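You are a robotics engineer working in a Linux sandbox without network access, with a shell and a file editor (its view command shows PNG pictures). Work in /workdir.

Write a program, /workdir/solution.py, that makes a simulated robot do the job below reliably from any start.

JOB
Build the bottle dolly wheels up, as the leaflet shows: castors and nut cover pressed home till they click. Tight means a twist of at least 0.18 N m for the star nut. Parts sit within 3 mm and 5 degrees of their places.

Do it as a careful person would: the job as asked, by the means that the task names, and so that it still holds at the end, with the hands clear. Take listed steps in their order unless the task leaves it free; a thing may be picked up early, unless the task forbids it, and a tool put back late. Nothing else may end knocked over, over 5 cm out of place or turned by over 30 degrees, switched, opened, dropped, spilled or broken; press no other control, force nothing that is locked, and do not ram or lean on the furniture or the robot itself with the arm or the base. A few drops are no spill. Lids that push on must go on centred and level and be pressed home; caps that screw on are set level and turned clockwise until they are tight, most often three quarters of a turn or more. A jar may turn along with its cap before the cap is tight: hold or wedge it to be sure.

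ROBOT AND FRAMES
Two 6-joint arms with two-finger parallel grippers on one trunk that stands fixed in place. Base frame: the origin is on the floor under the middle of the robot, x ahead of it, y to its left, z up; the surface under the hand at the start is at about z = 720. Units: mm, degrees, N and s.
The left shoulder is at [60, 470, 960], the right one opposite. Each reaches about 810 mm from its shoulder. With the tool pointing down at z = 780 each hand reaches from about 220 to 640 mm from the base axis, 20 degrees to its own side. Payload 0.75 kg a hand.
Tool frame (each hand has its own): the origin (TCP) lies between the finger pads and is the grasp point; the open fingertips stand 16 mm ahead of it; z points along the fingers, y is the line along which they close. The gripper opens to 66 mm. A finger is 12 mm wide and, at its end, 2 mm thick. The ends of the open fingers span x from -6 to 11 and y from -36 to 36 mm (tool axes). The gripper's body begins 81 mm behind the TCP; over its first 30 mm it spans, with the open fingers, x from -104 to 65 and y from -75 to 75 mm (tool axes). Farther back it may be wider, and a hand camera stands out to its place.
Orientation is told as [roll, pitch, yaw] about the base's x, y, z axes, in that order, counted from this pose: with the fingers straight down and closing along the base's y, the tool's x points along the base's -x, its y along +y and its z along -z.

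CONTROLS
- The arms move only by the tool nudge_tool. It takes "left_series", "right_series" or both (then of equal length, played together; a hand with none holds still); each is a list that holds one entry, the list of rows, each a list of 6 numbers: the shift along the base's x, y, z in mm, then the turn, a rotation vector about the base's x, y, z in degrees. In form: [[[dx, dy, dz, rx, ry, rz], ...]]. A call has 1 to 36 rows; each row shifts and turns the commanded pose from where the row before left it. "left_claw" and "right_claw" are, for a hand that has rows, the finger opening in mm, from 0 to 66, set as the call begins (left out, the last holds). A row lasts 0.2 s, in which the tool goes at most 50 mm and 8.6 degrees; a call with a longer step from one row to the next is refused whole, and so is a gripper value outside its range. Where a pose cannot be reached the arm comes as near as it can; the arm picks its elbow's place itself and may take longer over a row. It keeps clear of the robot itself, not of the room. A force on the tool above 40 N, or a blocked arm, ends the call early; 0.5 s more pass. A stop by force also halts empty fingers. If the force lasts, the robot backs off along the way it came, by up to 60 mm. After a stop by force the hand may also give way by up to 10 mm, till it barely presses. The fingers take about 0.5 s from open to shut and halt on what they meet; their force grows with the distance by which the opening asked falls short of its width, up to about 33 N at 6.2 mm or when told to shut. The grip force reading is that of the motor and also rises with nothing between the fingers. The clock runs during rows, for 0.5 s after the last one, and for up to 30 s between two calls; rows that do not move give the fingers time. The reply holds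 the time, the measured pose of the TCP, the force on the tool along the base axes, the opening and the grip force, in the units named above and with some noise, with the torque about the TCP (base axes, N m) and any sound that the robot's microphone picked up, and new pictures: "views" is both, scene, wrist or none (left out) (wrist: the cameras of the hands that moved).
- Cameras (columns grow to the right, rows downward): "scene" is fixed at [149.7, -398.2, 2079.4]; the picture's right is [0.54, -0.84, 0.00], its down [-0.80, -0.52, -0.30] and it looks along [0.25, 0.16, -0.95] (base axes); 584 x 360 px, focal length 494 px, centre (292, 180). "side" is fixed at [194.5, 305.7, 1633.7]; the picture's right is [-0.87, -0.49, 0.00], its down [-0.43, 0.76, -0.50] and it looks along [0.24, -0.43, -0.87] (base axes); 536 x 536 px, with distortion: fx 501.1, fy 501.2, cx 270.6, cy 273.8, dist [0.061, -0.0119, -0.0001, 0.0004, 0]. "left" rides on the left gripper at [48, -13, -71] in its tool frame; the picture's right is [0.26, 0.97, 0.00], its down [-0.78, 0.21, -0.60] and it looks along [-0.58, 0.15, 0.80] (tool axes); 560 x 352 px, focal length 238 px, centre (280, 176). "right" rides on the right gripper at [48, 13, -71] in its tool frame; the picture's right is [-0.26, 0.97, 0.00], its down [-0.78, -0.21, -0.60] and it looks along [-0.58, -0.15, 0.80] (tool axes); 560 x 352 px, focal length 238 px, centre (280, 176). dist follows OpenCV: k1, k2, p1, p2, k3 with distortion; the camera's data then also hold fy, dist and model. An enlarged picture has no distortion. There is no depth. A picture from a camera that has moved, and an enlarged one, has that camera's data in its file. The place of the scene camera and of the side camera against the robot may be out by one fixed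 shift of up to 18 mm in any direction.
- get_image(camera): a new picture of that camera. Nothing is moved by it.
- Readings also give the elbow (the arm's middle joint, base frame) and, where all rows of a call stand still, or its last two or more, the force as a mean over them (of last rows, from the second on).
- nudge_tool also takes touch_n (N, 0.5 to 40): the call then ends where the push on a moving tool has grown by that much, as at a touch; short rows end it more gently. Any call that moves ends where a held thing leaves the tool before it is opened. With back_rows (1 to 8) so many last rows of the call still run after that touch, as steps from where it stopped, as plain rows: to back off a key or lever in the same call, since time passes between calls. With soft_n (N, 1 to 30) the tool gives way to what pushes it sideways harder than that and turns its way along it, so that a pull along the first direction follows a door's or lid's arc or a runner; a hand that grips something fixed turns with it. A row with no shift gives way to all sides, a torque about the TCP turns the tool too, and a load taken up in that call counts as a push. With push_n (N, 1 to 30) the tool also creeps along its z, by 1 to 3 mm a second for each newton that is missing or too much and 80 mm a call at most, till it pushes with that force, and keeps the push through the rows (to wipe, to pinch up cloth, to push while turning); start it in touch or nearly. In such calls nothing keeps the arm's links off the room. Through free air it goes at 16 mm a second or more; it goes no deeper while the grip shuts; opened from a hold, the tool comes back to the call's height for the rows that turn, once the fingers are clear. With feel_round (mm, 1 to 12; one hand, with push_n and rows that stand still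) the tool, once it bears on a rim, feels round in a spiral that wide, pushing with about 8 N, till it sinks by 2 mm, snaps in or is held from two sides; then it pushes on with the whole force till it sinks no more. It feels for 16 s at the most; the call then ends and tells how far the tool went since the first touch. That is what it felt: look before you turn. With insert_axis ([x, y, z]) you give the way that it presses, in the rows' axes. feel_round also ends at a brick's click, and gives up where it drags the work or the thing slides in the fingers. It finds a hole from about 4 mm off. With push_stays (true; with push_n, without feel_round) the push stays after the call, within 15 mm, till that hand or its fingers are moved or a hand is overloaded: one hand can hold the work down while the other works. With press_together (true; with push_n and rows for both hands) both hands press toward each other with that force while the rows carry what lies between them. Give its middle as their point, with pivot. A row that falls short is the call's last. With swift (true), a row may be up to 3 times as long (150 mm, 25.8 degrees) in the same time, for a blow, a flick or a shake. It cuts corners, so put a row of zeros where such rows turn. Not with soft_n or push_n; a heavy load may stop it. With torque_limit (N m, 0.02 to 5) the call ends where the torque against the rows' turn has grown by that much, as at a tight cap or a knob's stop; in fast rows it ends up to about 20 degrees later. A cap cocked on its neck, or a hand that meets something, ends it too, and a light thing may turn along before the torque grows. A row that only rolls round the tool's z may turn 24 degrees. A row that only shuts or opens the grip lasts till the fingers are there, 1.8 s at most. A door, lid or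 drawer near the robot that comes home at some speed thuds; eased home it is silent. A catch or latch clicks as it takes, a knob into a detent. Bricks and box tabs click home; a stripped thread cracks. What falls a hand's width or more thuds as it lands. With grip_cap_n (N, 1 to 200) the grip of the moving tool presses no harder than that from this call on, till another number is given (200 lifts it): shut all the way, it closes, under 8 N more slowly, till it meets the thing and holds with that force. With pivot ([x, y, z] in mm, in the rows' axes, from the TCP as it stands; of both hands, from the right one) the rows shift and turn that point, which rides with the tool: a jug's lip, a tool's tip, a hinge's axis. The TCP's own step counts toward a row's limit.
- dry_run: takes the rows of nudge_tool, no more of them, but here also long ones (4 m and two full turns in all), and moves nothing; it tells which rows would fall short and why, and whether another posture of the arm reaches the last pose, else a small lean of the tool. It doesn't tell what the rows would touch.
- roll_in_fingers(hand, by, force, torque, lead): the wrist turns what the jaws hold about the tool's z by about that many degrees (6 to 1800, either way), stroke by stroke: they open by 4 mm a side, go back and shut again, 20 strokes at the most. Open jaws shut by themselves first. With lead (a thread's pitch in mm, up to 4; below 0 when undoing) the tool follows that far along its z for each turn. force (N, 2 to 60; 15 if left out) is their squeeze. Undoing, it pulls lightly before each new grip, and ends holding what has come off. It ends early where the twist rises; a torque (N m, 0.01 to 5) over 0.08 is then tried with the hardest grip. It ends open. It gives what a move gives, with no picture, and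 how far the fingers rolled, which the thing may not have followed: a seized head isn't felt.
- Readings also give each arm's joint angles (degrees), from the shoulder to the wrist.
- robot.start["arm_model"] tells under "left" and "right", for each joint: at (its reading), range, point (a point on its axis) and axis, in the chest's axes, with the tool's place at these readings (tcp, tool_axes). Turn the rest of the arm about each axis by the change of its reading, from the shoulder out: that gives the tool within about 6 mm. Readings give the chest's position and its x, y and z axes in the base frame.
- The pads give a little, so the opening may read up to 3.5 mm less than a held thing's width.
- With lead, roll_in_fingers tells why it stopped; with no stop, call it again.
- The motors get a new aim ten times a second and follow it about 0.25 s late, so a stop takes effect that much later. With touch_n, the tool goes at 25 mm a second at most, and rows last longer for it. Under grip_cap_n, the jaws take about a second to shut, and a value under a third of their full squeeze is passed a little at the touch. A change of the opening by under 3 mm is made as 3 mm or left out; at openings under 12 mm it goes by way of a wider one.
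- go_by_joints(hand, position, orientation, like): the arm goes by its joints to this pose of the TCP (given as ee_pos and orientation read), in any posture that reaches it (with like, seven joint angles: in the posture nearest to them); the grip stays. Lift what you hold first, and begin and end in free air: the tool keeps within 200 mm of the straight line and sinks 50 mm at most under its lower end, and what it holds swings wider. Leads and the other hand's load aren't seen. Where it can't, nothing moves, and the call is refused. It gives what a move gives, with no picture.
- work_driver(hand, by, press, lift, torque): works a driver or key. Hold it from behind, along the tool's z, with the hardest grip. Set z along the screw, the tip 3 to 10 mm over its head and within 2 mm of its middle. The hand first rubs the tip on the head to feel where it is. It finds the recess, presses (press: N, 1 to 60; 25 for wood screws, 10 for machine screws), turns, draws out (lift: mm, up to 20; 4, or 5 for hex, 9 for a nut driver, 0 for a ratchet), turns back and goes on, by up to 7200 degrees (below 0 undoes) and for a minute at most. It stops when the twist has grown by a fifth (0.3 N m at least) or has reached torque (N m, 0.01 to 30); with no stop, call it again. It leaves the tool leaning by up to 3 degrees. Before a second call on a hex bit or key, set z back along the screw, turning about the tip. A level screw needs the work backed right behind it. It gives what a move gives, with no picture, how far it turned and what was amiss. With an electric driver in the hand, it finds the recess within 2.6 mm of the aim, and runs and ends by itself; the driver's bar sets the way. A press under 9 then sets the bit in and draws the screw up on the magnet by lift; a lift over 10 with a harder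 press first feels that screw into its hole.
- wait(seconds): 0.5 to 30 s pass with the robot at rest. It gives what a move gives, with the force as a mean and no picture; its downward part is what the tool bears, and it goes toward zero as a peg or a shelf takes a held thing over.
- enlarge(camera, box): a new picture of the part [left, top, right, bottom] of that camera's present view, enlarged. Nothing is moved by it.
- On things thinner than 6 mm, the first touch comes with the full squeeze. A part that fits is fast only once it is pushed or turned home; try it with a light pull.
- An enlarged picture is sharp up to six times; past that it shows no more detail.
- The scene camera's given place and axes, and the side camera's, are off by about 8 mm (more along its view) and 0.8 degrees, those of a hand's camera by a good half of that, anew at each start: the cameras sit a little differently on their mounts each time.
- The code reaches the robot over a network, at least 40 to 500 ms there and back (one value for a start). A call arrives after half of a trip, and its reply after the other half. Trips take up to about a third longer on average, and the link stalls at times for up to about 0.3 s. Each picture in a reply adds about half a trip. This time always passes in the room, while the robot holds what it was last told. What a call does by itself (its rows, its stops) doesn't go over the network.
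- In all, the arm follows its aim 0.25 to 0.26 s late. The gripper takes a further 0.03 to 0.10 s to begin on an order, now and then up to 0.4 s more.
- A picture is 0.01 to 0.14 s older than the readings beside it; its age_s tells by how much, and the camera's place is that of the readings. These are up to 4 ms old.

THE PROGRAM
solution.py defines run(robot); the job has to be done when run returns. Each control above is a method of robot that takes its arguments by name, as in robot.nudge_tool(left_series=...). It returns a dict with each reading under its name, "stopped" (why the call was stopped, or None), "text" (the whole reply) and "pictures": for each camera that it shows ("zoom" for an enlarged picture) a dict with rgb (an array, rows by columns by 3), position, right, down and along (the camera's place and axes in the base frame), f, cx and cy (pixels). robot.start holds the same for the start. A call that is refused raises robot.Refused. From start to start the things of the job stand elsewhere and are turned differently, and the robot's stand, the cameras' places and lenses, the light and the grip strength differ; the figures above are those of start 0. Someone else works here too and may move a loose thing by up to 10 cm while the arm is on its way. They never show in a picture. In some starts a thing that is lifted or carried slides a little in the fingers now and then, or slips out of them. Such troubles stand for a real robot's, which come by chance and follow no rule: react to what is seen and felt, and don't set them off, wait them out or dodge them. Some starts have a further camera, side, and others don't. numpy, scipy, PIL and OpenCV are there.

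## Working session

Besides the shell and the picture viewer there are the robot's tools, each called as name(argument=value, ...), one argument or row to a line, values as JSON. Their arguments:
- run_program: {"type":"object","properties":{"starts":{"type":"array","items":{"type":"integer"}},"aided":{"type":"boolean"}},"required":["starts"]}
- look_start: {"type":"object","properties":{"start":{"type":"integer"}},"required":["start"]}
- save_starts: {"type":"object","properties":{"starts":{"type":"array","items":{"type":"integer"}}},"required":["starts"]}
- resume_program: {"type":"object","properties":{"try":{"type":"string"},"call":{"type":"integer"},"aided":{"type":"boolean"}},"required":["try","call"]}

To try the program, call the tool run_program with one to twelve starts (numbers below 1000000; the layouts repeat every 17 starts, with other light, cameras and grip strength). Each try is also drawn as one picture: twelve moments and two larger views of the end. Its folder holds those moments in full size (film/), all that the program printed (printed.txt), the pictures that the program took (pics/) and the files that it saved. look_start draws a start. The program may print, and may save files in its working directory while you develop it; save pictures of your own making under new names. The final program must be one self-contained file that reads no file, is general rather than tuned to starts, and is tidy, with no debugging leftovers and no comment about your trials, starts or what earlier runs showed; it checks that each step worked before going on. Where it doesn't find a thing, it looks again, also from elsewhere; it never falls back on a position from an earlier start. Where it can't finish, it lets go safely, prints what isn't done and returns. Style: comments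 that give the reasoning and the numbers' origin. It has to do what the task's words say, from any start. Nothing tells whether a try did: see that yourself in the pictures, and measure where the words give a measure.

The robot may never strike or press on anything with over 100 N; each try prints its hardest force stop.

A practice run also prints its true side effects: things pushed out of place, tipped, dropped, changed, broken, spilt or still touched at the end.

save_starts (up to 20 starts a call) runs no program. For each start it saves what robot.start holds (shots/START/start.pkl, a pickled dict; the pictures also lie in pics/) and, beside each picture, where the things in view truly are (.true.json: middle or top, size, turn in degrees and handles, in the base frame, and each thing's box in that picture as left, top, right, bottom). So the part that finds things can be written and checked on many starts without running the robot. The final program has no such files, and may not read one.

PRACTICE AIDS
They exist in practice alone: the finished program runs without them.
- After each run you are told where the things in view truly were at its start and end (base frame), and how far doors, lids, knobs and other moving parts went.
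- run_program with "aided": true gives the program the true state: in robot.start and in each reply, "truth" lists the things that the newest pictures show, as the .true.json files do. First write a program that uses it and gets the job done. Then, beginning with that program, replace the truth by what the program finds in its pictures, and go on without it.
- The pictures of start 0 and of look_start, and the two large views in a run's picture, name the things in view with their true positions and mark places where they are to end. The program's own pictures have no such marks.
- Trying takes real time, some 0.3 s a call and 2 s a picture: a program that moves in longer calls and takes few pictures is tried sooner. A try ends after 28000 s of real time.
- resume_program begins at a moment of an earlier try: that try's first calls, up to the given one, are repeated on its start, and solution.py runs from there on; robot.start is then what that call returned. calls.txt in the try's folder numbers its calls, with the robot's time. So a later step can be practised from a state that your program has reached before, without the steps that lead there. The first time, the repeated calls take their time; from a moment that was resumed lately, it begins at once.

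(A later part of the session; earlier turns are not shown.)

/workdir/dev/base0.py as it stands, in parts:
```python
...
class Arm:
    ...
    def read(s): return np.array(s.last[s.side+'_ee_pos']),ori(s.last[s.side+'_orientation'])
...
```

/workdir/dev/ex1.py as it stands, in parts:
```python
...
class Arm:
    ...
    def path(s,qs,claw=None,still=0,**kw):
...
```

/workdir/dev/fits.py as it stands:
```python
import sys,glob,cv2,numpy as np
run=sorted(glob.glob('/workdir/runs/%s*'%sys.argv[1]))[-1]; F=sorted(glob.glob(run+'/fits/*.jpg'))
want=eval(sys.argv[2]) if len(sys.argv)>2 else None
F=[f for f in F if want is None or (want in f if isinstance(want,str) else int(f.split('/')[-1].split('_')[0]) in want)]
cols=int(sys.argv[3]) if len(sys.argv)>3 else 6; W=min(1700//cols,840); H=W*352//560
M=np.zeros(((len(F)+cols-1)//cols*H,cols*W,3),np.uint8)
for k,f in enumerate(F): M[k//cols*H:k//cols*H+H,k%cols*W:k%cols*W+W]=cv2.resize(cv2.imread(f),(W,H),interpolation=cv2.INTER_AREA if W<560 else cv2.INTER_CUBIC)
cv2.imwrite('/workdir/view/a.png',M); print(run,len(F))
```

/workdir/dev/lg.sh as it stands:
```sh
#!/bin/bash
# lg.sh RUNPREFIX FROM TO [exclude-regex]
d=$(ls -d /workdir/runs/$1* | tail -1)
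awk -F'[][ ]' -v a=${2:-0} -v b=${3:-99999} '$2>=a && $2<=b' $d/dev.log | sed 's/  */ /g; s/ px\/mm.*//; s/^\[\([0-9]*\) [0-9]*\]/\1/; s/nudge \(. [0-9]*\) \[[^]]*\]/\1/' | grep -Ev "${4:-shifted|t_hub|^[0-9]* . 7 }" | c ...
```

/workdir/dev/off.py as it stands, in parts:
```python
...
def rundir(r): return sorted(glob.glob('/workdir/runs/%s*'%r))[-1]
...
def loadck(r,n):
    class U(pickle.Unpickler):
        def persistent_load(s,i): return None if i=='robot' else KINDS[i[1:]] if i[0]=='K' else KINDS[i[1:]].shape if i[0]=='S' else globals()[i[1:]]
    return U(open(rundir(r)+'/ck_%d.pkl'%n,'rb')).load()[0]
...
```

```bash
cd /workdir; for r in 79 84 86 88 89 95 98 99; do echo == $r; grep -E "ENTER.*False|SETBACK|CRASH|> (find_again|withdraw|drag)|TEXT" runs/047_start$r/dev.log | grep -v "heard\|stops so far\|still" | sed 's/  */ /g; s/^\[\([0-9]*\) [0-9]*\]/\1/; s/ [0-9]*s cpu.*//' | cut -c1-95; done
```

```text
== 79
185 ENTER arm [-1.5 0. ] False [-1.29 1.01 20.75 -0.22 0.03 0.28]
192 ENTER arm [-1.5 0. ] False [ 0.76 0.83 18.75 -0.1 -0.14 0.02]
227 ENTER arm [-1.5 0. ] False [ 0.62 1.46 18.77 -0.2 -0.22 0.62]
235 ENTER arm [-1.5 0. ] False [-0.05 0.7 18.53 -0.27 -0.2 0.28]
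252 SETBACK the left hand finds no grip on the arm
342 SETBACK the fingers did not get hold of the star nut
670 SETBACK the right hand finds no grip on the castor
710 ENTER castor [-0.5 0. ] False [ 1.07 4.42 21.24 0.9 -0.75 -0.14]
720 ENTER castor [-0.5 0. ] False [ 0.9 -0.69 19.12 0.5 -0.65 0.13]
729 ENTER castor [1. 0.] False [ 1.33 3.12 20.47 0.77 -0.56 -0.15]
752 > withdraw left
752 > withdraw right
== 84
331 SETBACK the left hand finds no grip on the arm
402 ENTER clamp plate [-0.5 0. ] False [ 1.36 1.27 25.21 0.26 -0.48 -0. ]
420 ENTER clamp plate [-0.5 0. ] False [-2.74 -4.97 26.78 0.7 -0.4 -0. ]
797 ENTER castor [-0.5 0. ] False [ 0.41 0.39 20.39 -0.2 -0.3 0.21]
818 > withdraw left
819 > withdraw right
== 86
203 ENTER arm [-1.5 0. ] False [ 0.12 0.23 20.26 0.02 0. 0.16]
217 ENTER arm [-1.5 0. ] False [ 0.3 -0.56 20.04 -0.41 -0.19 -0.16]
233 ENTER arm [0. 0.] False [-0.08 -0.85 20.69 -0.07 -0.23 -0.17]
245 ENTER arm [-3. 0.] False [-0.16 -0.13 20.52 -0.42 -0.16 0.17]
305 SETBACK the left hand finds no grip on the arm
333 TEXT stopped in row 8 (left hand): the held thing left the tool; the commanded pose is now 
334 SETBACK lost track of the arm
334 > find_again arm
769 > withdraw left
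770 > withdraw right
== 88
216 ENTER arm [-1.5 0. ] False [-0.37 1.33 20.17 -0.09 -0.1 0.01]
234 ENTER arm [-1.5 0. ] False [ 0.44 0.13 19.9 -0.24 -0.28 -0.12]
243 ENTER arm [0. 0.] False [ 0.1 -0.09 20.48 -0.3 -0.23 -0.32]
249 ENTER arm [-3. 0.] False [-0.51 1.45 20.63 -0.25 -0.03 -0.1 ]
308 ENTER arm [-1.5 0. ] False [ 0.34 1.19 19.83 -0.04 -0.13 0.34]
315 ENTER arm [-1.5 0. ] False [ 0.95 -1.12 19.97 -0.3 -0.03 -0.2 ]
634 ENTER castor [-0.5 0. ] False [ 1.52 -1.8 19.48 -0.37 -0.45 -0.24]
878 > withdraw left
879 > withdraw right
== 89
496 SETBACK the castor was not where it had been
521 ENTER castor [-0.5 0. ] False [-0.55 -0.26 21.07 -0.08 -0.05 0.03]
531 ENTER castor [-0.5 0. ] False [-0.91 -0.92 20.91 -0.13 -0. -0.07]
553 SETBACK the fingers did not get hold of the castor
701 ENTER castor [-0.5 0. ] False [ 0.6 -0.83 19.13 -0.96 0.15 -0.17]
716 > withdraw left
717 > withdraw right
== 95
21 SETBACK the hub was moved while the hand looked at it
295 SETBACK the left hand finds no grip on the arm
371 SETBACK the left hand finds no grip on the arm
417 ENTER arm [-1.5 0. ] False [-0.35 0.34 20.12 -0.51 -0.14 -0.27]
425 ENTER arm [-1.5 0. ] False [ 1.3 -1.93 20.4 -0.67 -0.32 0.06]
433 ENTER arm [0. 0.] False [ 1.92 -2.66 20.12 -1.09 -0.09 -0.02]
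887 > withdraw left
888 > withdraw right
== 98
112 TEXT stopped in row 10 (left hand): the held thing left the tool; the commanded pose is now
113 SETBACK lost track of the arm
113 > find_again arm
239 ENTER arm [-1.5 0. ] False [-0.21 -0.35 20.21 -0.53 -0.39 -0.2 ]
315 ENTER arm [-1.5 0. ] False [ 0.54 -1.6 19.98 -0.38 0.01 -0.06]
603 SETBACK lost track of the castor
603 > find_again castor
613 SETBACK the castor was not where it had been
798 > withdraw left
799 > withdraw right
== 99
516 ENTER castor [-0.5 0. ] False [ 0.67 0.48 19.72 0.32 -0.37 0.19]
533 ENTER castor [-0.5 0. ] False [ 2.3 -0.02 19.63 -0.87 -4.12 -0.05]
552 ENTER castor [1. 0.] False [ 0.06 1.55 19.67 0.82 -0.19 -0.29]
567 ENTER castor [-2. 0.] False [-0.63 -1.29 20.16 0.55 -0.14 0.06]
749 > withdraw left
749 > withdraw right
```

```bash
cd /workdir; W=150 dev/lg.sh 047_start68 829 870 "shifted|^[0-9]* . [8] |tray" | cut -c1-120
```

```text
829 l 7 -> [339.8, 15.9, 815.3] F [0.5, -0.9, -2.9] M [-0.08, -0.06, -0.04] w 42.8 
829 STEP add castor 4 391s cpu 24s
829 CHECKPOINT add castor 4 829
829 > move right
830 l 32 -> [260.3, 639.2, 1060.2] F [2.1, 2.1, 1.8] M [0.03, 0.0, -0.05] w 42.8 
830 > grasp right
831 r 17 {'right_claw': 66.0} -> [665.1, -445.0, 817.9] F [-7.0, 0.3, 1.3] M [-0.03, 0.04, 0.08] w 65.5 
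832 fit#402 castor e0.69 w0.68 c0.41 s1.00 [ 700. -447.9 734.2] yaw 68.7 tilt 92.3
834 r 15 {'right_claw': 38.0} -> [649.4, -437.2, 783.2] F [6.1, -0.2, -3.7] M [-0.02, 0.09, -0.02] w 38.4 
835 fit#404 castor e0.69 w0.63 c0.75 s0.90 [ 700.3 -446.5 734. ] yaw 68.4 tilt 93.2
837 lined up [ 9.82 -4.95 -22.08 0.06 -0.17 0.37] step [ 10.24 -4.28 -22.01]
838 r 5 -> [675.7, -443.9, 740.8] F [-6.5, -0.5, 2.5] M [-0.04, 0.09, -0.07] w 38.4 
839 r 1 {'right_claw': 0.0} -> [676.2, -443.5, 740.8] F [-5.5, -0.3, 2.3] M [-0.05, 0.08, -0.03] w 25.2 
841 fit#405 castor e0.63 w0.60 c0.66 s0.52 [ 698.6 -445.8 764.6] yaw 66.2 tilt 93.5
841 fit#406 castor e0.63 w0.60 c0.68 s0.53 [ 698.6 -445.9 764.6] yaw 66.1 tilt 93.7
841 > put_down right
842 r 10 -> [377.6, -420.8, 771.4] F [0.9, -0.2, 1.3] M [-0.01, 0.08, -0.03] w 25.2 
843 lined up [ 0.94 1.54 -7.7 -0.05 -0.45 0.16] step [-0. -0. -7.7]
844 r 4 -> [380.1, -421.4, 745.8] F [-8.0, -0.9, 18.3] M [-0.06, 0.29, 0.0] w 25.2 
844 > let_go right
845 r 2 -> [380.1, -421.0, 746.0] F [-1.5, 0.2, 0.1] M [0.1, -0.06, 0.05] w 25.2 
846 r 1 {'right_claw': 41.2} -> [381.9, -420.2, 746.0] F [2.1, 2.1, -1.6] M [-0.04, 0.06, -0.02] w 41.4 
847 r 6 -> [369.4, -400.5, 784.3] F [3.0, 1.4, -3.3] M [0.07, -0.05, 0.01] w 41.4 
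847 > grasp right
848 r 14 {'right_claw': 66.0} -> [384.7, -429.6, 823.7] F [1.3, 1.0, -1.6] M [-0.03, 0.07, 0.07] w 65.9 
849 fit#407 castor e0.70 w0.69 c0.51 s1.00 [ 407.6 -427.4 739.1] yaw 29.6 tilt 90.4
851 r 13 {'right_claw': 28.0} -> [380.7, -395.6, 800.7] F [-3.2, -1.4, 0.5] M [0.01, -0.06, -0.12] w 27.9 
852 fit#409 castor e0.72 w0.70 c0.14 s0.62 [ 409.2 -426.3 739. ] yaw 29.7 tilt 90.3
852 fit#410 castor e0.72 w0.70 c0.15 s0.62 [ 409.2 -426.3 739. ] yaw 29.7 tilt 90.3
852 fit#411 castor e0.21 w0.18 c0.51 s0.83 [ 386.9 -415.5 757.5] yaw -154.1 tilt 106.4
853 fit#412 castor e0.58 w0.55 c0.54 s0.39 [ 412.4 -421.8 755.6] yaw -33.5 tilt 63.5
853 fit#413 castor e0.58 w0.57 c0.56 s0.38 [ 413.2 -422. 759.5] yaw -28.1 tilt 74.7
853 fit#414 castor e0.55 w0.35 c0.66 s0.26 [ 418.2 -423.5 758.5] yaw -16.3 tilt 75.6
853 fit#415 castor e0.59 w0.56 c0.67 s0.26 [ 422. -427.2 757.1] yaw 30.6 tilt 85.5
853 SETBACK lost track of the castor
853 > find_again castor
853 > search castor
854 r 10 -> [262.6, -637.8, 1062.1] F [0.8, 0.8, -3.4] M [-0.01, -0.04, -0.04] w 27.9 
856 fit#416 castor e0.41 w0.34 c0.70 s1.00 [ 289.5 -384.3 761.6] yaw -81.6 tilt 1.4
857 fit#417 castor e0.75 w0.73 c0.29 s0.98 [ 411.6 -431.5 736.9] yaw 30.0 tilt 89.7
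858 fit#418 castor e0.74 w0.73 c0.30 s0.98 [ 411.6 -431.5 736.9] yaw 30.1 tilt 89.7
859 fit#419 castor e0.42 w0.35 c0.68 s1.00 [ 290.3 -384.1 762.1] yaw -77.3 tilt 2.3
860 fit#420 castor e0.41 w0.34 c0.70 s1.00 [ 289.4 -384.4 762. ] yaw -81.7 tilt 1.4
861 r 7 {'right_claw': 66.0} -> [379.1, -483.1, 1022.0] F [-3.7, 0.3, -2.3] M [-0.06, -0.06, 0.04] w 65.9 
863 fit#421 castor e0.69 w0.69 c0.45 s0.97 [ 407.5 -427. 737.5] yaw 28.9 tilt 89.5
863 > grasp right
864 r 7 {'right_claw': 66.0} -> [418.3, -435.1, 824.8] F [-0.9, -1.2, 1.5] M [0.1, 0.01, 0.06] w 65.9 
865 fit#422 castor e0.73 w0.72 c0.57 s1.00 [ 408.6 -427.2 739.4] yaw 29.8 tilt 90.2
867 r 4 {'right_claw': 28.0} -> [380.5, -396.0, 801.5] F [3.1, -0.5, -2.3] M [0.06, 0.09, 0.01] w 27.9 
868 fit#424 castor e0.71 w0.69 c0.16 s0.63 [ 409.3 -426.4 739.1] yaw 29.8 tilt 90.3
868 fit#425 castor e0.71 w0.69 c0.16 s0.63 [ 409.3 -426.4 739.1] yaw 29.8 tilt 90.3
868 fit#426 castor e0.36 w0.31 c0.48 s0.53 [ 410.6 -426.1 758.3] yaw -7.5 tilt 73.2
869 fit#427 castor e0.54 w0.53 c0.53 s0.39 [ 412. -424.7 755.9] yaw -31.1 tilt 69.3
869 fit#428 castor e0.59 w0.54 c0.72 s0.27 [ 418.1 -425.3 752.6] yaw -39.7 tilt 62.9
869 fit#429 castor e0.61 w0.54 c0.67 s0.28 [ 417.9 -426.1 752.4] yaw -39.6 tilt 64.0
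869 fit#430 castor e0.61 w0.54 c0.67 s0.28 [ 417.9 -426.1 752.4] yaw -39.6 tilt 64.0
869 SETBACK lost track of the castor
869 > find_again castor
869 > search castor
870 r 10 -> [262.2, -637.9, 1061.6] F [0.2, 0.6, -1.0] M [0.0, -0.07, -0.06] w 27.9 
```

```bash
cd /workdir; python3 dev/fits.py 047_start68 '[402,407,409,417,421,422]' 3
```

```text
/workdir/runs/047_start68 6
```

View /workdir/view/a.png

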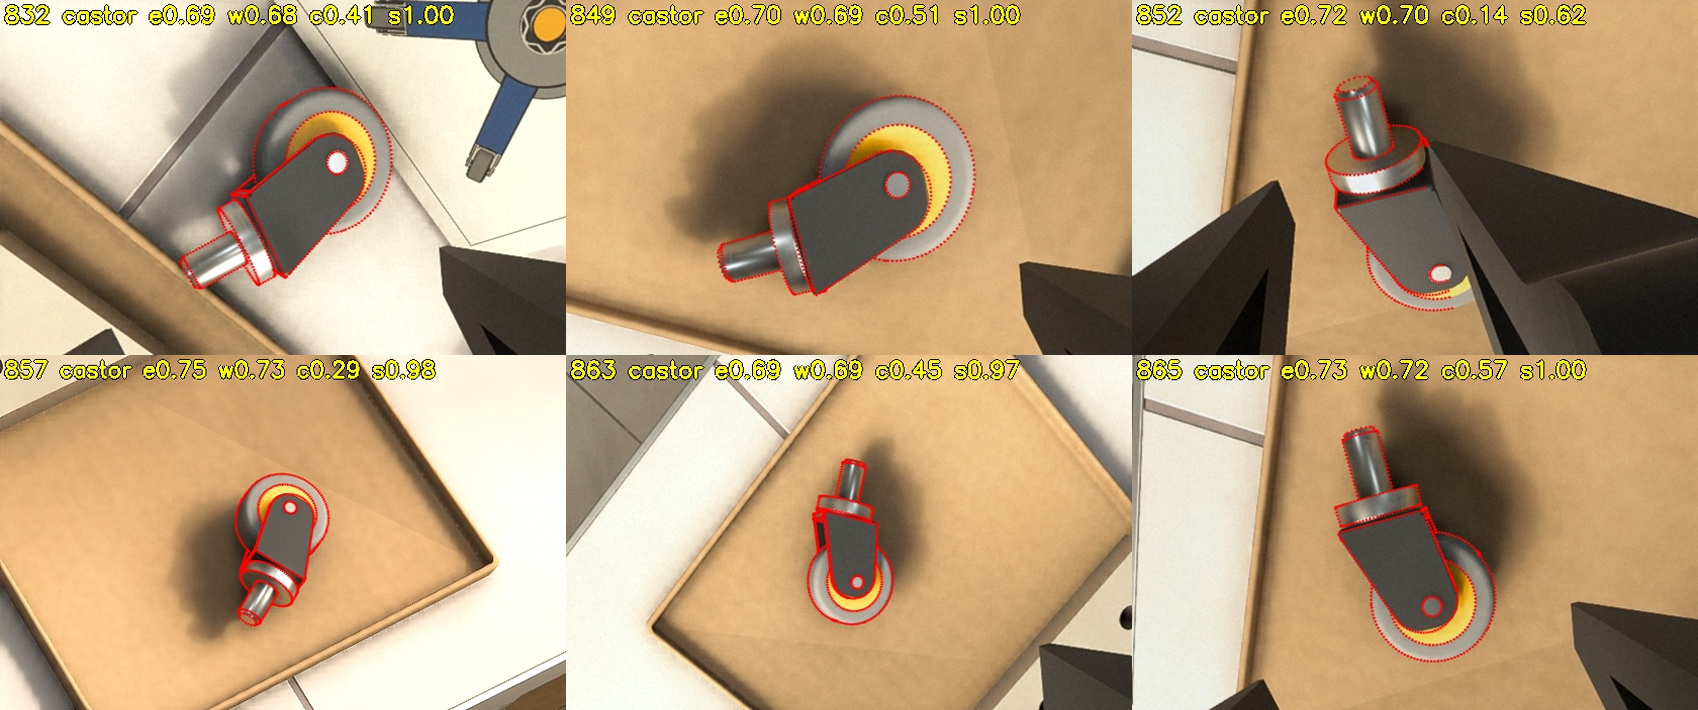

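```bash
cd /workdir; cat src/h_calibrate.py | sed -n 60,117p; python3 - <<'EOF'
exec(open('/workdir/dev/off.py').read())
def g(r,n): return cv2.imread(glob.glob(rundir(r)+'/fits/%03d_*'%n)[0])[...,::-1]
for r in sorted(glob.glob('/workdir/runs/047_*')):
    r=os.path.basename(r); n=sorted(int(f.split('_')[-1][:-4]) for f in glob.glob(rundir(r)+'/ck_*'))[3]
    b=loadck(r,n); print(r,b.right.lens.get('white'),b.left.lens.get('white'),b.lens.get('white'))
im=g('047_start68',407); print('fork',im[225:240,260:290].mean((0,1)),'tyre',im[150:160,388:396].mean((0,1)),'tray',im[60:90,420:500].mean((0,1)))
im=g('047_start68',409); print('fork',im[215:240,240:280].mean((0,1)),'tyre',im[285:292,275:295].mean((0,1)))
EOF
```

```text
        return reads[np.argsort(cost - gain)]


class Surveyor(Lookout):
    def spot_hub(self):
        """The hub's pose as the scene camera sees it, with the hands out of its way."""
        self.park(self.left, self.right)
        squares = [(*hub.centre[:2], 20) for hub in self.all(HUB)] + [(430, -40, 240), (430, -40, 400)]
        self.things = [thing for thing in self.things if thing.kind is not HUB]
        for square in squares:
            for hub in self.spot(self.overhead, HUB, square, 1):
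                self.lens['white'] = self.overhead(hub.surround(5)).tint(HUB.shape, hub.pose)
                return hub.pose
        raise Setback('the hub is not in sight')

    def sight_hub(self, hand, calibration):
        hub, = self.all(HUB)
        hub.pose = calibration.hub
        for reach, slack in ((20, 0), (45, 28), (150, 42))[len(calibration.reads) < 3:]:
            picture = hand.picture(hub.surround(reach))
            guesses = [found for height in range(-slack, slack + 1, 14) for found in sweep(
                picture, HUB.shape, [shifted(s, height * UP) for s in HUB.usual], hub.centre, reach, 1)[:2]]
            guesses = [where for _, where in sorted(guesses, key=lambda found: -found[0])[:3]]
            sighting = self.examine(picture, HUB.shape, guesses, (30, 30, 30, 8, 8, 8), hub, 6)
            if convincing(sighting):
                return calibration.add(picture, sighting)

    def calibrate(self, hand):
        """Calibrates a hand, and makes it agree with the scene camera about the hub. The first
        hand then sets the scene camera's place, and the scene camera that of the second."""
        before = self.spot_hub()
        if self.wall is None:
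            self.first_x, self.wall = before[0, 3], pose([before[0, 3] + 150, -250, TABLE])
        hand.offsets, hand.base, hand.mount = np.zeros(6), np.zeros(3), hand.given_mount
        calibration, visited = Calibration(hand, before), []
        while len(calibration.reads) < 9 and len(visited) < 14 and calibration.misfit < 4:
            fresh = (q for q in calibration.telling_postures()[:400] if all(travel_time(q, v) > 0.3 for v in visited))
            goal = next((q for q in fresh if self.room(hand, q, 66) >= ROOM), None)
            if goal is None:
                break
            visited.append(goal)
            self.go(hand, goal, 3, 66)
            self.sight_hub(hand, calibration)
        after = HUB.nearest_twin(self.spot_hub(), calibration.hub)
        if np.linalg.norm(after[:2, 3] - before[:2, 3]) > 3:
            raise Setback('the hub was moved while the hand looked at it')
        if len(calibration.reads) < 6 or calibration.misfit > 2.5:
            raise Setback(f'the looks of the {hand.side} hand at the hub do not agree')
        hand.lens['white'], hand.calibrated = np.median(calibration.tints, 0), True
        twist = wrap(heading(after[:3, 0]) - heading(calibration.hub[:3, 0]))
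        hand.offsets[0] += twist
        hand.base = UP * (TABLE - calibration.hub[2, 3])
        seen = shifted(turned(calibration.hub, twist * UP, SHOULDERS[hand.side]), hand.base)
        if hand is self.right:
            self.scene = shifted(self.scene, seen[:3, 3] - after[:3, 3])
            self.all(HUB)[0].pose = seen
        else:
            hand.base += (after[:3, 3] - seen[:3, 3]) * [1, 1, 0]
047_start68 [111.81 109.58 104.31] [98.95 97.74 91.1 ] [111.13 107.95 103.78]
047_start73 [92.53 90.86 92.84] [90.03 90.84 93.83] [101.61 103.87 107.35]
047_start79 [107.63 104.6   99.66] [104.37 102.32 100.64] [123.66 117.41 112.96]
047_start84 [102.77 102.29 106.64] [115.31 110.84 111.46] [164.13 157.13 154.77]
047_start86 [126.88 121.43 109.1 ] [100.71 100.75  97.3 ] [122.22 116.24 106.38]
047_start88 [119.84 117.27 112.57] [121.17 113.1  104.54] [163.45 154.42 142.86]
047_start89 [97.   93.63 94.19] [91.21 89.95 89.65] [108.46 110.63 115.88]
047_start94 [123.11 123.7  134.57] [115.57 114.86 118.22] [113.62 110.74 113.55]
047_start95 [105.71 108.69 112.96] [108.3  106.45 107.58] [130.5  125.   123.67]
047_start97 [138.13 136.52 134.46] [ 99.51 100.25 102.17] [135.84 139.87 143.62]
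047_start98 [94.57 90.22 87.6 ] [96.27 97.18 98.9 ] [116.61 108.62 104.58]
047_start99 [114.62 118.01 124.5 ] [105.96 105.45 110.36] [127.45 123.06 127.25]
fork [75.52 74.38 69.05] tyre [185.81 177.29 162.49] tray [199.   158.38 107.99]
fork [103.06  98.21  88.4 ] tyre [137.5   92.69  75.62]
```

```bash
cd /workdir; W=150 dev/lg.sh 047_start68 610 657 "shifted|^[0-9]* . [8] |tray" | cut -c1-110
```

```text
610 r 6 -> [382.6, -77.7, 786.5] F [1.4, 0.9, -2.8] M [0.04, -0.09, 0.02] w 44.9 
611 r 6 {'right_claw': 66.0} -> [439.3, -96.9, 936.1] F [-0.6, 1.3, -2.2] M [0.1, -0.01, -0.1] w 65.9 
612 fit#286 dolly e0.75 w0.74 c0.95 s0.73 [ 475.1 -102.2 761.4] yaw 90.9 tilt 0.8
613 > grasp right
614 r 12 {'right_claw': 66.0} -> [623.6, -428.5, 835.1] F [-6.1, -1.8, 0.9] M [0.03, 0.08, 0.02] w 65.9 
615 fit#287 castor e0.66 w0.64 c0.51 s1.00 [ 642.2 -475.5 761.1] yaw 157.0 tilt 3.2
617 r 9 {'right_claw': 48.0} -> [637.4, -457.4, 828.2] F [-7.5, 1.4, 0.3] M [-0.05, 0.08, -0.02] w 48.1 
618 fit#289 castor e0.56 w0.49 c0.54 s1.00 [ 642.1 -476.7 761.2] yaw 156.5 tilt 3.0
618 fit#290 castor e0.74 w0.71 c0.60 s1.00 [ 639.2 -475.8 760.9] yaw 156.4 tilt 11.0
618 SETBACK the castor was not where it had been
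618 > grasp right
619 r 5 {'right_claw': 66.0} -> [613.0, -446.2, 838.5] F [6.8, 0.9, -0.8] M [0.01, 0.09, 0.04] w 65.9 
620 fit#291 castor e0.58 w0.54 c0.44 s1.00 [ 642.5 -475. 760.2] yaw 156.0 tilt 0.9
620 fit#292 castor e0.58 w0.54 c0.44 s1.00 [ 642.5 -475. 760.2] yaw 156.0 tilt 0.9
620 fit#293 castor e0.58 w0.55 c0.44 s1.00 [ 642.5 -475. 760.2] yaw 156.0 tilt 0.9
620 fit#294 castor e0.58 w0.54 c0.44 s1.00 [ 642.5 -475. 760.2] yaw 156.0 tilt 0.9
620 fit#295 castor e0.58 w0.54 c0.44 s1.00 [ 642.5 -475. 760.2] yaw 156.0 tilt 0.9
620 fit#296 castor e0.58 w0.54 c0.44 s1.00 [ 642.5 -475. 760.2] yaw 156.0 tilt 0.9
620 fit#297 castor e0.58 w0.55 c0.44 s1.00 [ 642.5 -475. 760.2] yaw 156.1 tilt 0.9
620 fit#298 castor e0.58 w0.54 c0.44 s1.00 [ 642.4 -475. 760.2] yaw 156.0 tilt 0.9
620 fit#299 castor e0.58 w0.54 c0.44 s1.00 [ 642.4 -475. 760.2] yaw 156.0 tilt 0.9
621 fit#300 castor e0.41 w0.39 c0.76 s0.76 [ 534.5 -531.4 751.6] yaw 116.2 tilt 61.3
622 r 6 {'right_claw': 66.0} -> [584.6, -435.2, 817.4] F [4.9, 1.2, -2.3] M [-0.02, 0.06, -0.03] w 65.9 
623 fit#301 castor e0.68 w0.67 c0.52 s1.00 [ 642.3 -475.1 760.7] yaw 157.6 tilt 2.3
625 r 10 {'right_claw': 48.0} -> [635.9, -458.0, 828.7] F [-8.2, 1.0, -0.3] M [-0.01, -0.04, -0.03] w 48.1 
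626 fit#303 castor e0.56 w0.53 c0.51 s1.00 [ 639.6 -474.5 760.2] yaw -25.3 tilt 0.4
626 fit#304 castor e0.74 w0.72 c0.63 s1.00 [ 639.2 -475.9 760.9] yaw 156.4 tilt 11.1
626 SETBACK the castor was not where it had been
626 > grasp right
627 r 4 {'right_claw': 66.0} -> [609.8, -451.5, 840.7] F [7.7, -0.1, -1.0] M [0.01, 0.07, 0.05] w 65.9 
628 fit#305 castor e0.57 w0.53 c0.41 s1.00 [ 642. -475.7 760.2] yaw 155.2 tilt 0.7
628 fit#306 castor e0.74 w0.73 c0.44 s1.00 [ 639. -475.7 760.3] yaw 156.4 tilt 11.7
630 r 4 {'right_claw': 48.0} -> [629.5, -454.8, 826.4] F [-7.9, 1.0, 0.4] M [0.0, -0.04, -0.03] w 48.1 
631 fit#308 castor e0.70 w0.68 c0.63 s1.00 [ 639.3 -475.7 761.4] yaw 156.3 tilt 11.3
632 lined up [ 5.54 -7.22 -51.53 0.08 0.19 -0.21] step [ 6.52 -6.48 -51.5 ]
634 SETBACK the fingers did not get round the castor
634 > grasp right
635 r 11 {'right_claw': 66.0} -> [512.7, -524.1, 821.4] F [1.6, 0.6, 2.1] M [0.06, 0.03, 0.01] w 65.9 
636 fit#309 castor e0.68 w0.67 c0.84 s1.00 [ 524.9 -561.7 733.9] yaw -107.0 tilt 89.5
638 r 17 {'right_claw': 28.0} -> [555.0, -547.0, 796.2] F [-5.8, 0.6, 0.9] M [-0.01, -0.09, 0.07] w 27.9 
639 fit#311 castor e0.67 w0.62 c0.75 s0.93 [ 525.6 -561.8 733.6] yaw -107.1 tilt 89.2
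640 lined up [ -0.25 0.97 -28.67 0.01 -0.03 0.08] step [ -1.09 0.32 -28.65]
641 r 5 -> [555.8, -550.7, 740.8] F [0.5, -0.3, 2.1] M [-0.05, 0.12, -0.06] w 27.9 
642 r 1 {'right_claw': 0.0} -> [556.0, -550.8, 739.7] F [3.9, -1.2, 3.7] M [0.03, 0.11, -0.03] w 9.4 
644 fit#312 castor e0.29 w0.26 c0.47 s0.77 [ 527.9 -560.8 756.4] yaw -108.6 tilt 102.5
644 fit#313 castor e0.31 w0.27 c0.49 s0.81 [ 526.9 -560.3 754.5] yaw -109.1 tilt 89.8
644 > hand_over right
645 r 20 -> [330.3, -156.3, 824.5] F [0.1, -0.2, 1.8] M [0.07, 0.05, 0.05] w 9.4 
646 l 31 {'left_claw': 48.0} -> [261.0, -90.2, 897.3] F [-1.7, 5.3, 0.0] M [0.02, 0.08, 0.09] w 48.1 
647 fit#314 castor e0.25 w0.21 c0.57 s0.98 [ 298.7 -147. 831.5] yaw -160.3 tilt 33.0
647 fit#315 castor e0.36 w0.33 c0.40 s1.00 [ 292.6 -124.4 837.1] yaw -177.6 tilt 30.7
647 fit#316 castor e0.36 w0.33 c0.40 s1.00 [ 292.6 -124.4 837.1] yaw -177.6 tilt 30.7
648 fit#317 castor e0.47 w0.44 c0.56 s0.99 [ 294.4 -137.1 823.3] yaw -169.8 tilt 33.7
648 fit#318 castor e0.47 w0.45 c0.59 s0.96 [ 295.3 -139.2 819.6] yaw -169.2 tilt 34.8
648 fit#319 castor e0.50 w0.44 c0.58 s0.91 [ 296.4 -142.9 814.6] yaw -167.3 tilt 33.9
648 fit#320 castor e0.48 w0.42 c0.59 s0.89 [ 296.7 -143.6 812.9] yaw -167.4 tilt 34.0
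649 r 1 {'right_claw': 0.0} -> [330.2, -156.4, 823.7] F [-0.7, 0.7, 1.6] M [-0.01, 0.05, -0.02] w 9.4 
649 SETBACK the castor is not to be seen in the right hand
649 > hand_over right
650 l 29 -> [261.7, 638.7, 1059.3] F [1.5, 2.3, 0.8] M [0.08, 0.0, -0.04] w 48.1 
651 r 36 -> [367.8, 76.2, 821.4] F [-4.3, -6.4, -0.4] M [0.04, 0.05, -0.08] w 9.4 
652 r 7 -> [360.1, 121.1, 812.4] F [-4.2, -8.5, 0.0] M [0.02, 0.09, -0.07] w 9.4 
653 l 21 {'left_claw': 48.0} -> [420.8, 220.0, 868.9] F [-4.8, 0.7, 2.1] M [0.06, -0.11, 0.02] w 48.1 
654 fit#321 castor e0.32 w0.27 c0.48 s0.87 [377. 145.8 820. ] yaw 136.8 tilt 60.4
654 fit#322 castor e0.35 w0.30 c0.54 s0.73 [361.5 132.3 821.6] yaw 129.5 tilt 63.1
654 fit#323 castor e0.35 w0.30 c0.54 s0.73 [361.5 132.3 821.6] yaw 129.5 tilt 63.1
655 fit#324 castor e0.58 w0.53 c0.52 s0.40 [345. 80. 826.8] yaw 133.6 tilt 55.5
655 fit#325 castor e0.52 w0.42 c0.79 s0.28 [344.6 82.9 827.3] yaw 134.9 tilt 68.9
655 fit#326 castor e0.56 w0.48 c0.87 s0.26 [342.6 84.2 829.2] yaw 118.7 tilt 69.7
655 fit#327 castor e0.58 w0.51 c0.76 s0.33 [346.5 85.6 829.1] yaw 126.7 tilt 60.5
656 r 1 {'right_claw': 0.0} -> [359.9, 122.0, 812.4] F [-3.3, -5.5, 0.5] M [0.05, 0.04, -0.07] w 9.4 
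656 SETBACK the castor is not to be seen in the right hand
656 > withdraw right
656 > put_down right
657 r 16 -> [455.6, -352.9, 774.9] F [-3.3, 0.6, 7.6] M [0.02, -0.1, 0.03] w 9.4 
```

```bash
cd /workdir; python3 dev/fits.py 047_start68 '[304,311,312,314,317,321]' 3; W=150 dev/lg.sh 047_start68 640 644 "xxx" | cut -c1-130;  W=150 dev/lg.sh 047_start68 630 634 "xxx" | cut -c1-130
```

```text
/workdir/runs/047_start68 6
640 r 8 -> [556.0, -551.2, 769.7] F [0.1, 0.2, 3.1] M [-0.01, 0.08, -0.01] w 27.9 
640 lined up [ -0.25 0.97 -28.67 0.01 -0.03 0.08] step [ -1.09 0.32 -28.65]
641 r 5 -> [555.8, -550.7, 740.8] F [0.5, -0.3, 2.1] M [-0.05, 0.12, -0.06] w 27.9 
641 shifted [ -0.32 1.21 -28.92 0.16 -0.14 0.01]
642 r 1 {'right_claw': 0.0} -> [556.0, -550.8, 739.7] F [3.9, -1.2, 3.7] M [0.03, 0.11, -0.03] w 9.4 
643 r 8 -> [553.9, -549.4, 775.1] F [5.2, -1.7, -3.2] M [-0.04, -0.09, -0.04] w 9.7 
644 fit#312 castor e0.29 w0.26 c0.47 s0.77 [ 527.9 -560.8 756.4] yaw -108.6 tilt 102.5
644 fit#313 castor e0.31 w0.27 c0.49 s0.81 [ 526.9 -560.3 754.5] yaw -109.1 tilt 89.8
644 > hand_over right
630 r 4 {'right_claw': 48.0} -> [629.5, -454.8, 826.4] F [-7.9, 1.0, 0.4] M [0.0, -0.04, -0.03] w 48.1 
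631 fit#308 castor e0.70 w0.68 c0.63 s1.00 [ 639.3 -475.7 761.4] yaw 156.3 tilt 11.3
632 r 8 -> [632.5, -458.3, 819.0] F [0.1, -0.3, 2.0] M [-0.06, 0.07, 0.01] w 48.1 
632 lined up [ 5.54 -7.22 -51.53 0.08 0.19 -0.21] step [ 6.52 -6.48 -51.5 ]
633 r 8 -> [635.0, -462.2, 764.1] F [-8.2, 0.5, 0.9] M [0.02, 0.06, -0.06] w 48.1 
633 shifted [ 2.13 -3.09 -55.14 0.21 0.61 0.46]
634 r 8 -> [629.5, -462.7, 800.7] F [6.8, 0.4, -2.2] M [-0.02, -0.1, 0.06] w 48.1 
634 shifted [-5.29 -1.34 36.69 -0.28 0.89 -0.6 ]
634 SETBACK the fingers did not get round the castor
634 > grasp right
```

View /workdir/view/a.png

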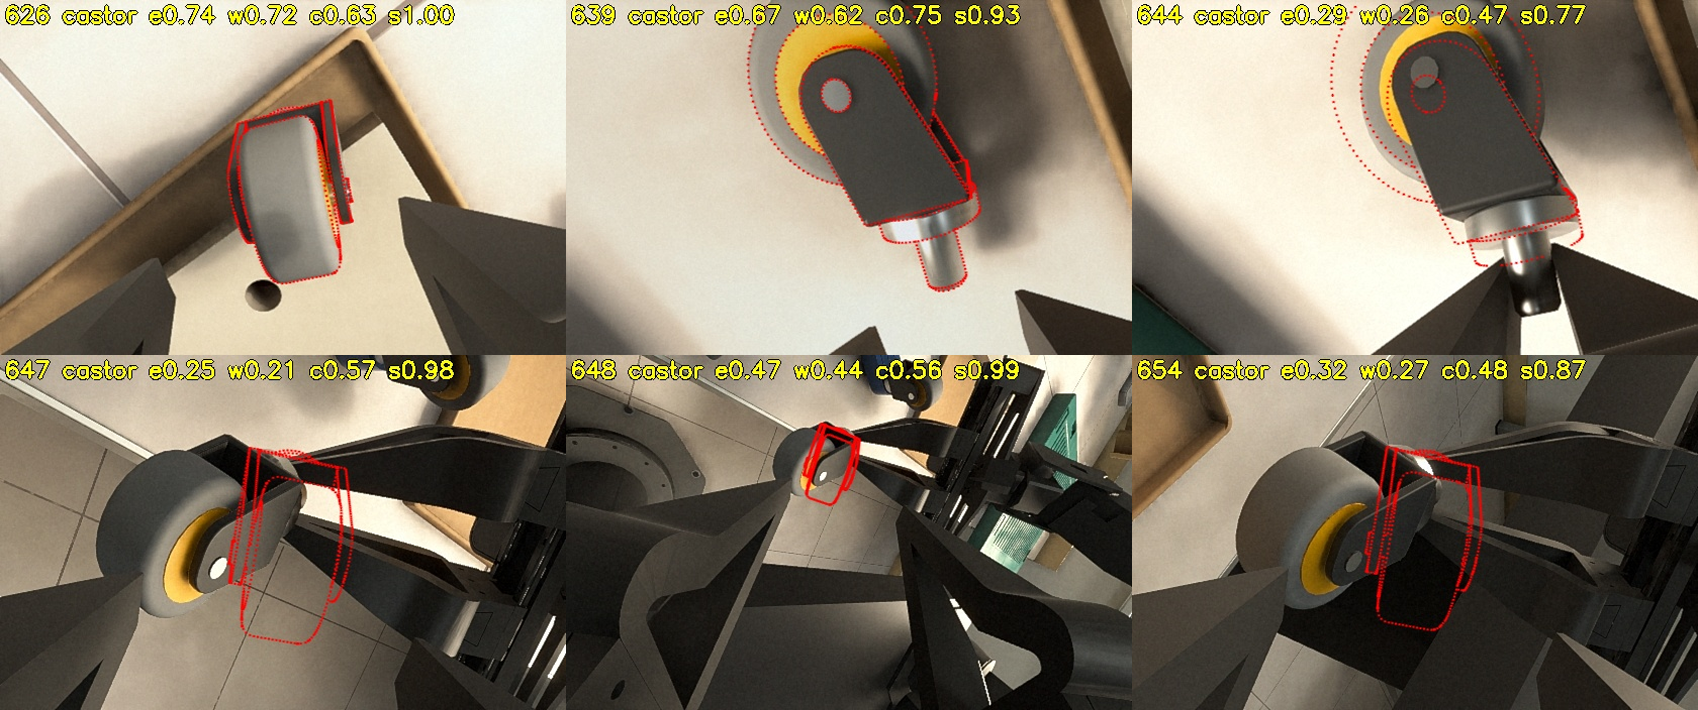

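```bash
cd /workdir; ls; wc -l src/*.py; ls runs | tail -20
```

```text
cams.pkl
dev
pics
runs
shots
solution.py
src
start0
view
   122 src/a_geom.py
   141 src/b_shape.py
   143 src/c_parts.py
   286 src/d_vision.py
   278 src/e_hand.py
   122 src/f_bench.py
   232 src/g_look.py
   117 src/h_calibrate.py
   297 src/i_handle.py
   226 src/j_dolly.py
   382 src/k_job.py
  2346 total
046_start74
046_start75
046_start76
046_start77
046_start79
046_start81
046_start83
046_start84
047_start68
047_start73
047_start79
047_start84
047_start86
047_start88
047_start89
047_start94
047_start95
047_start97
047_start98
047_start99
```

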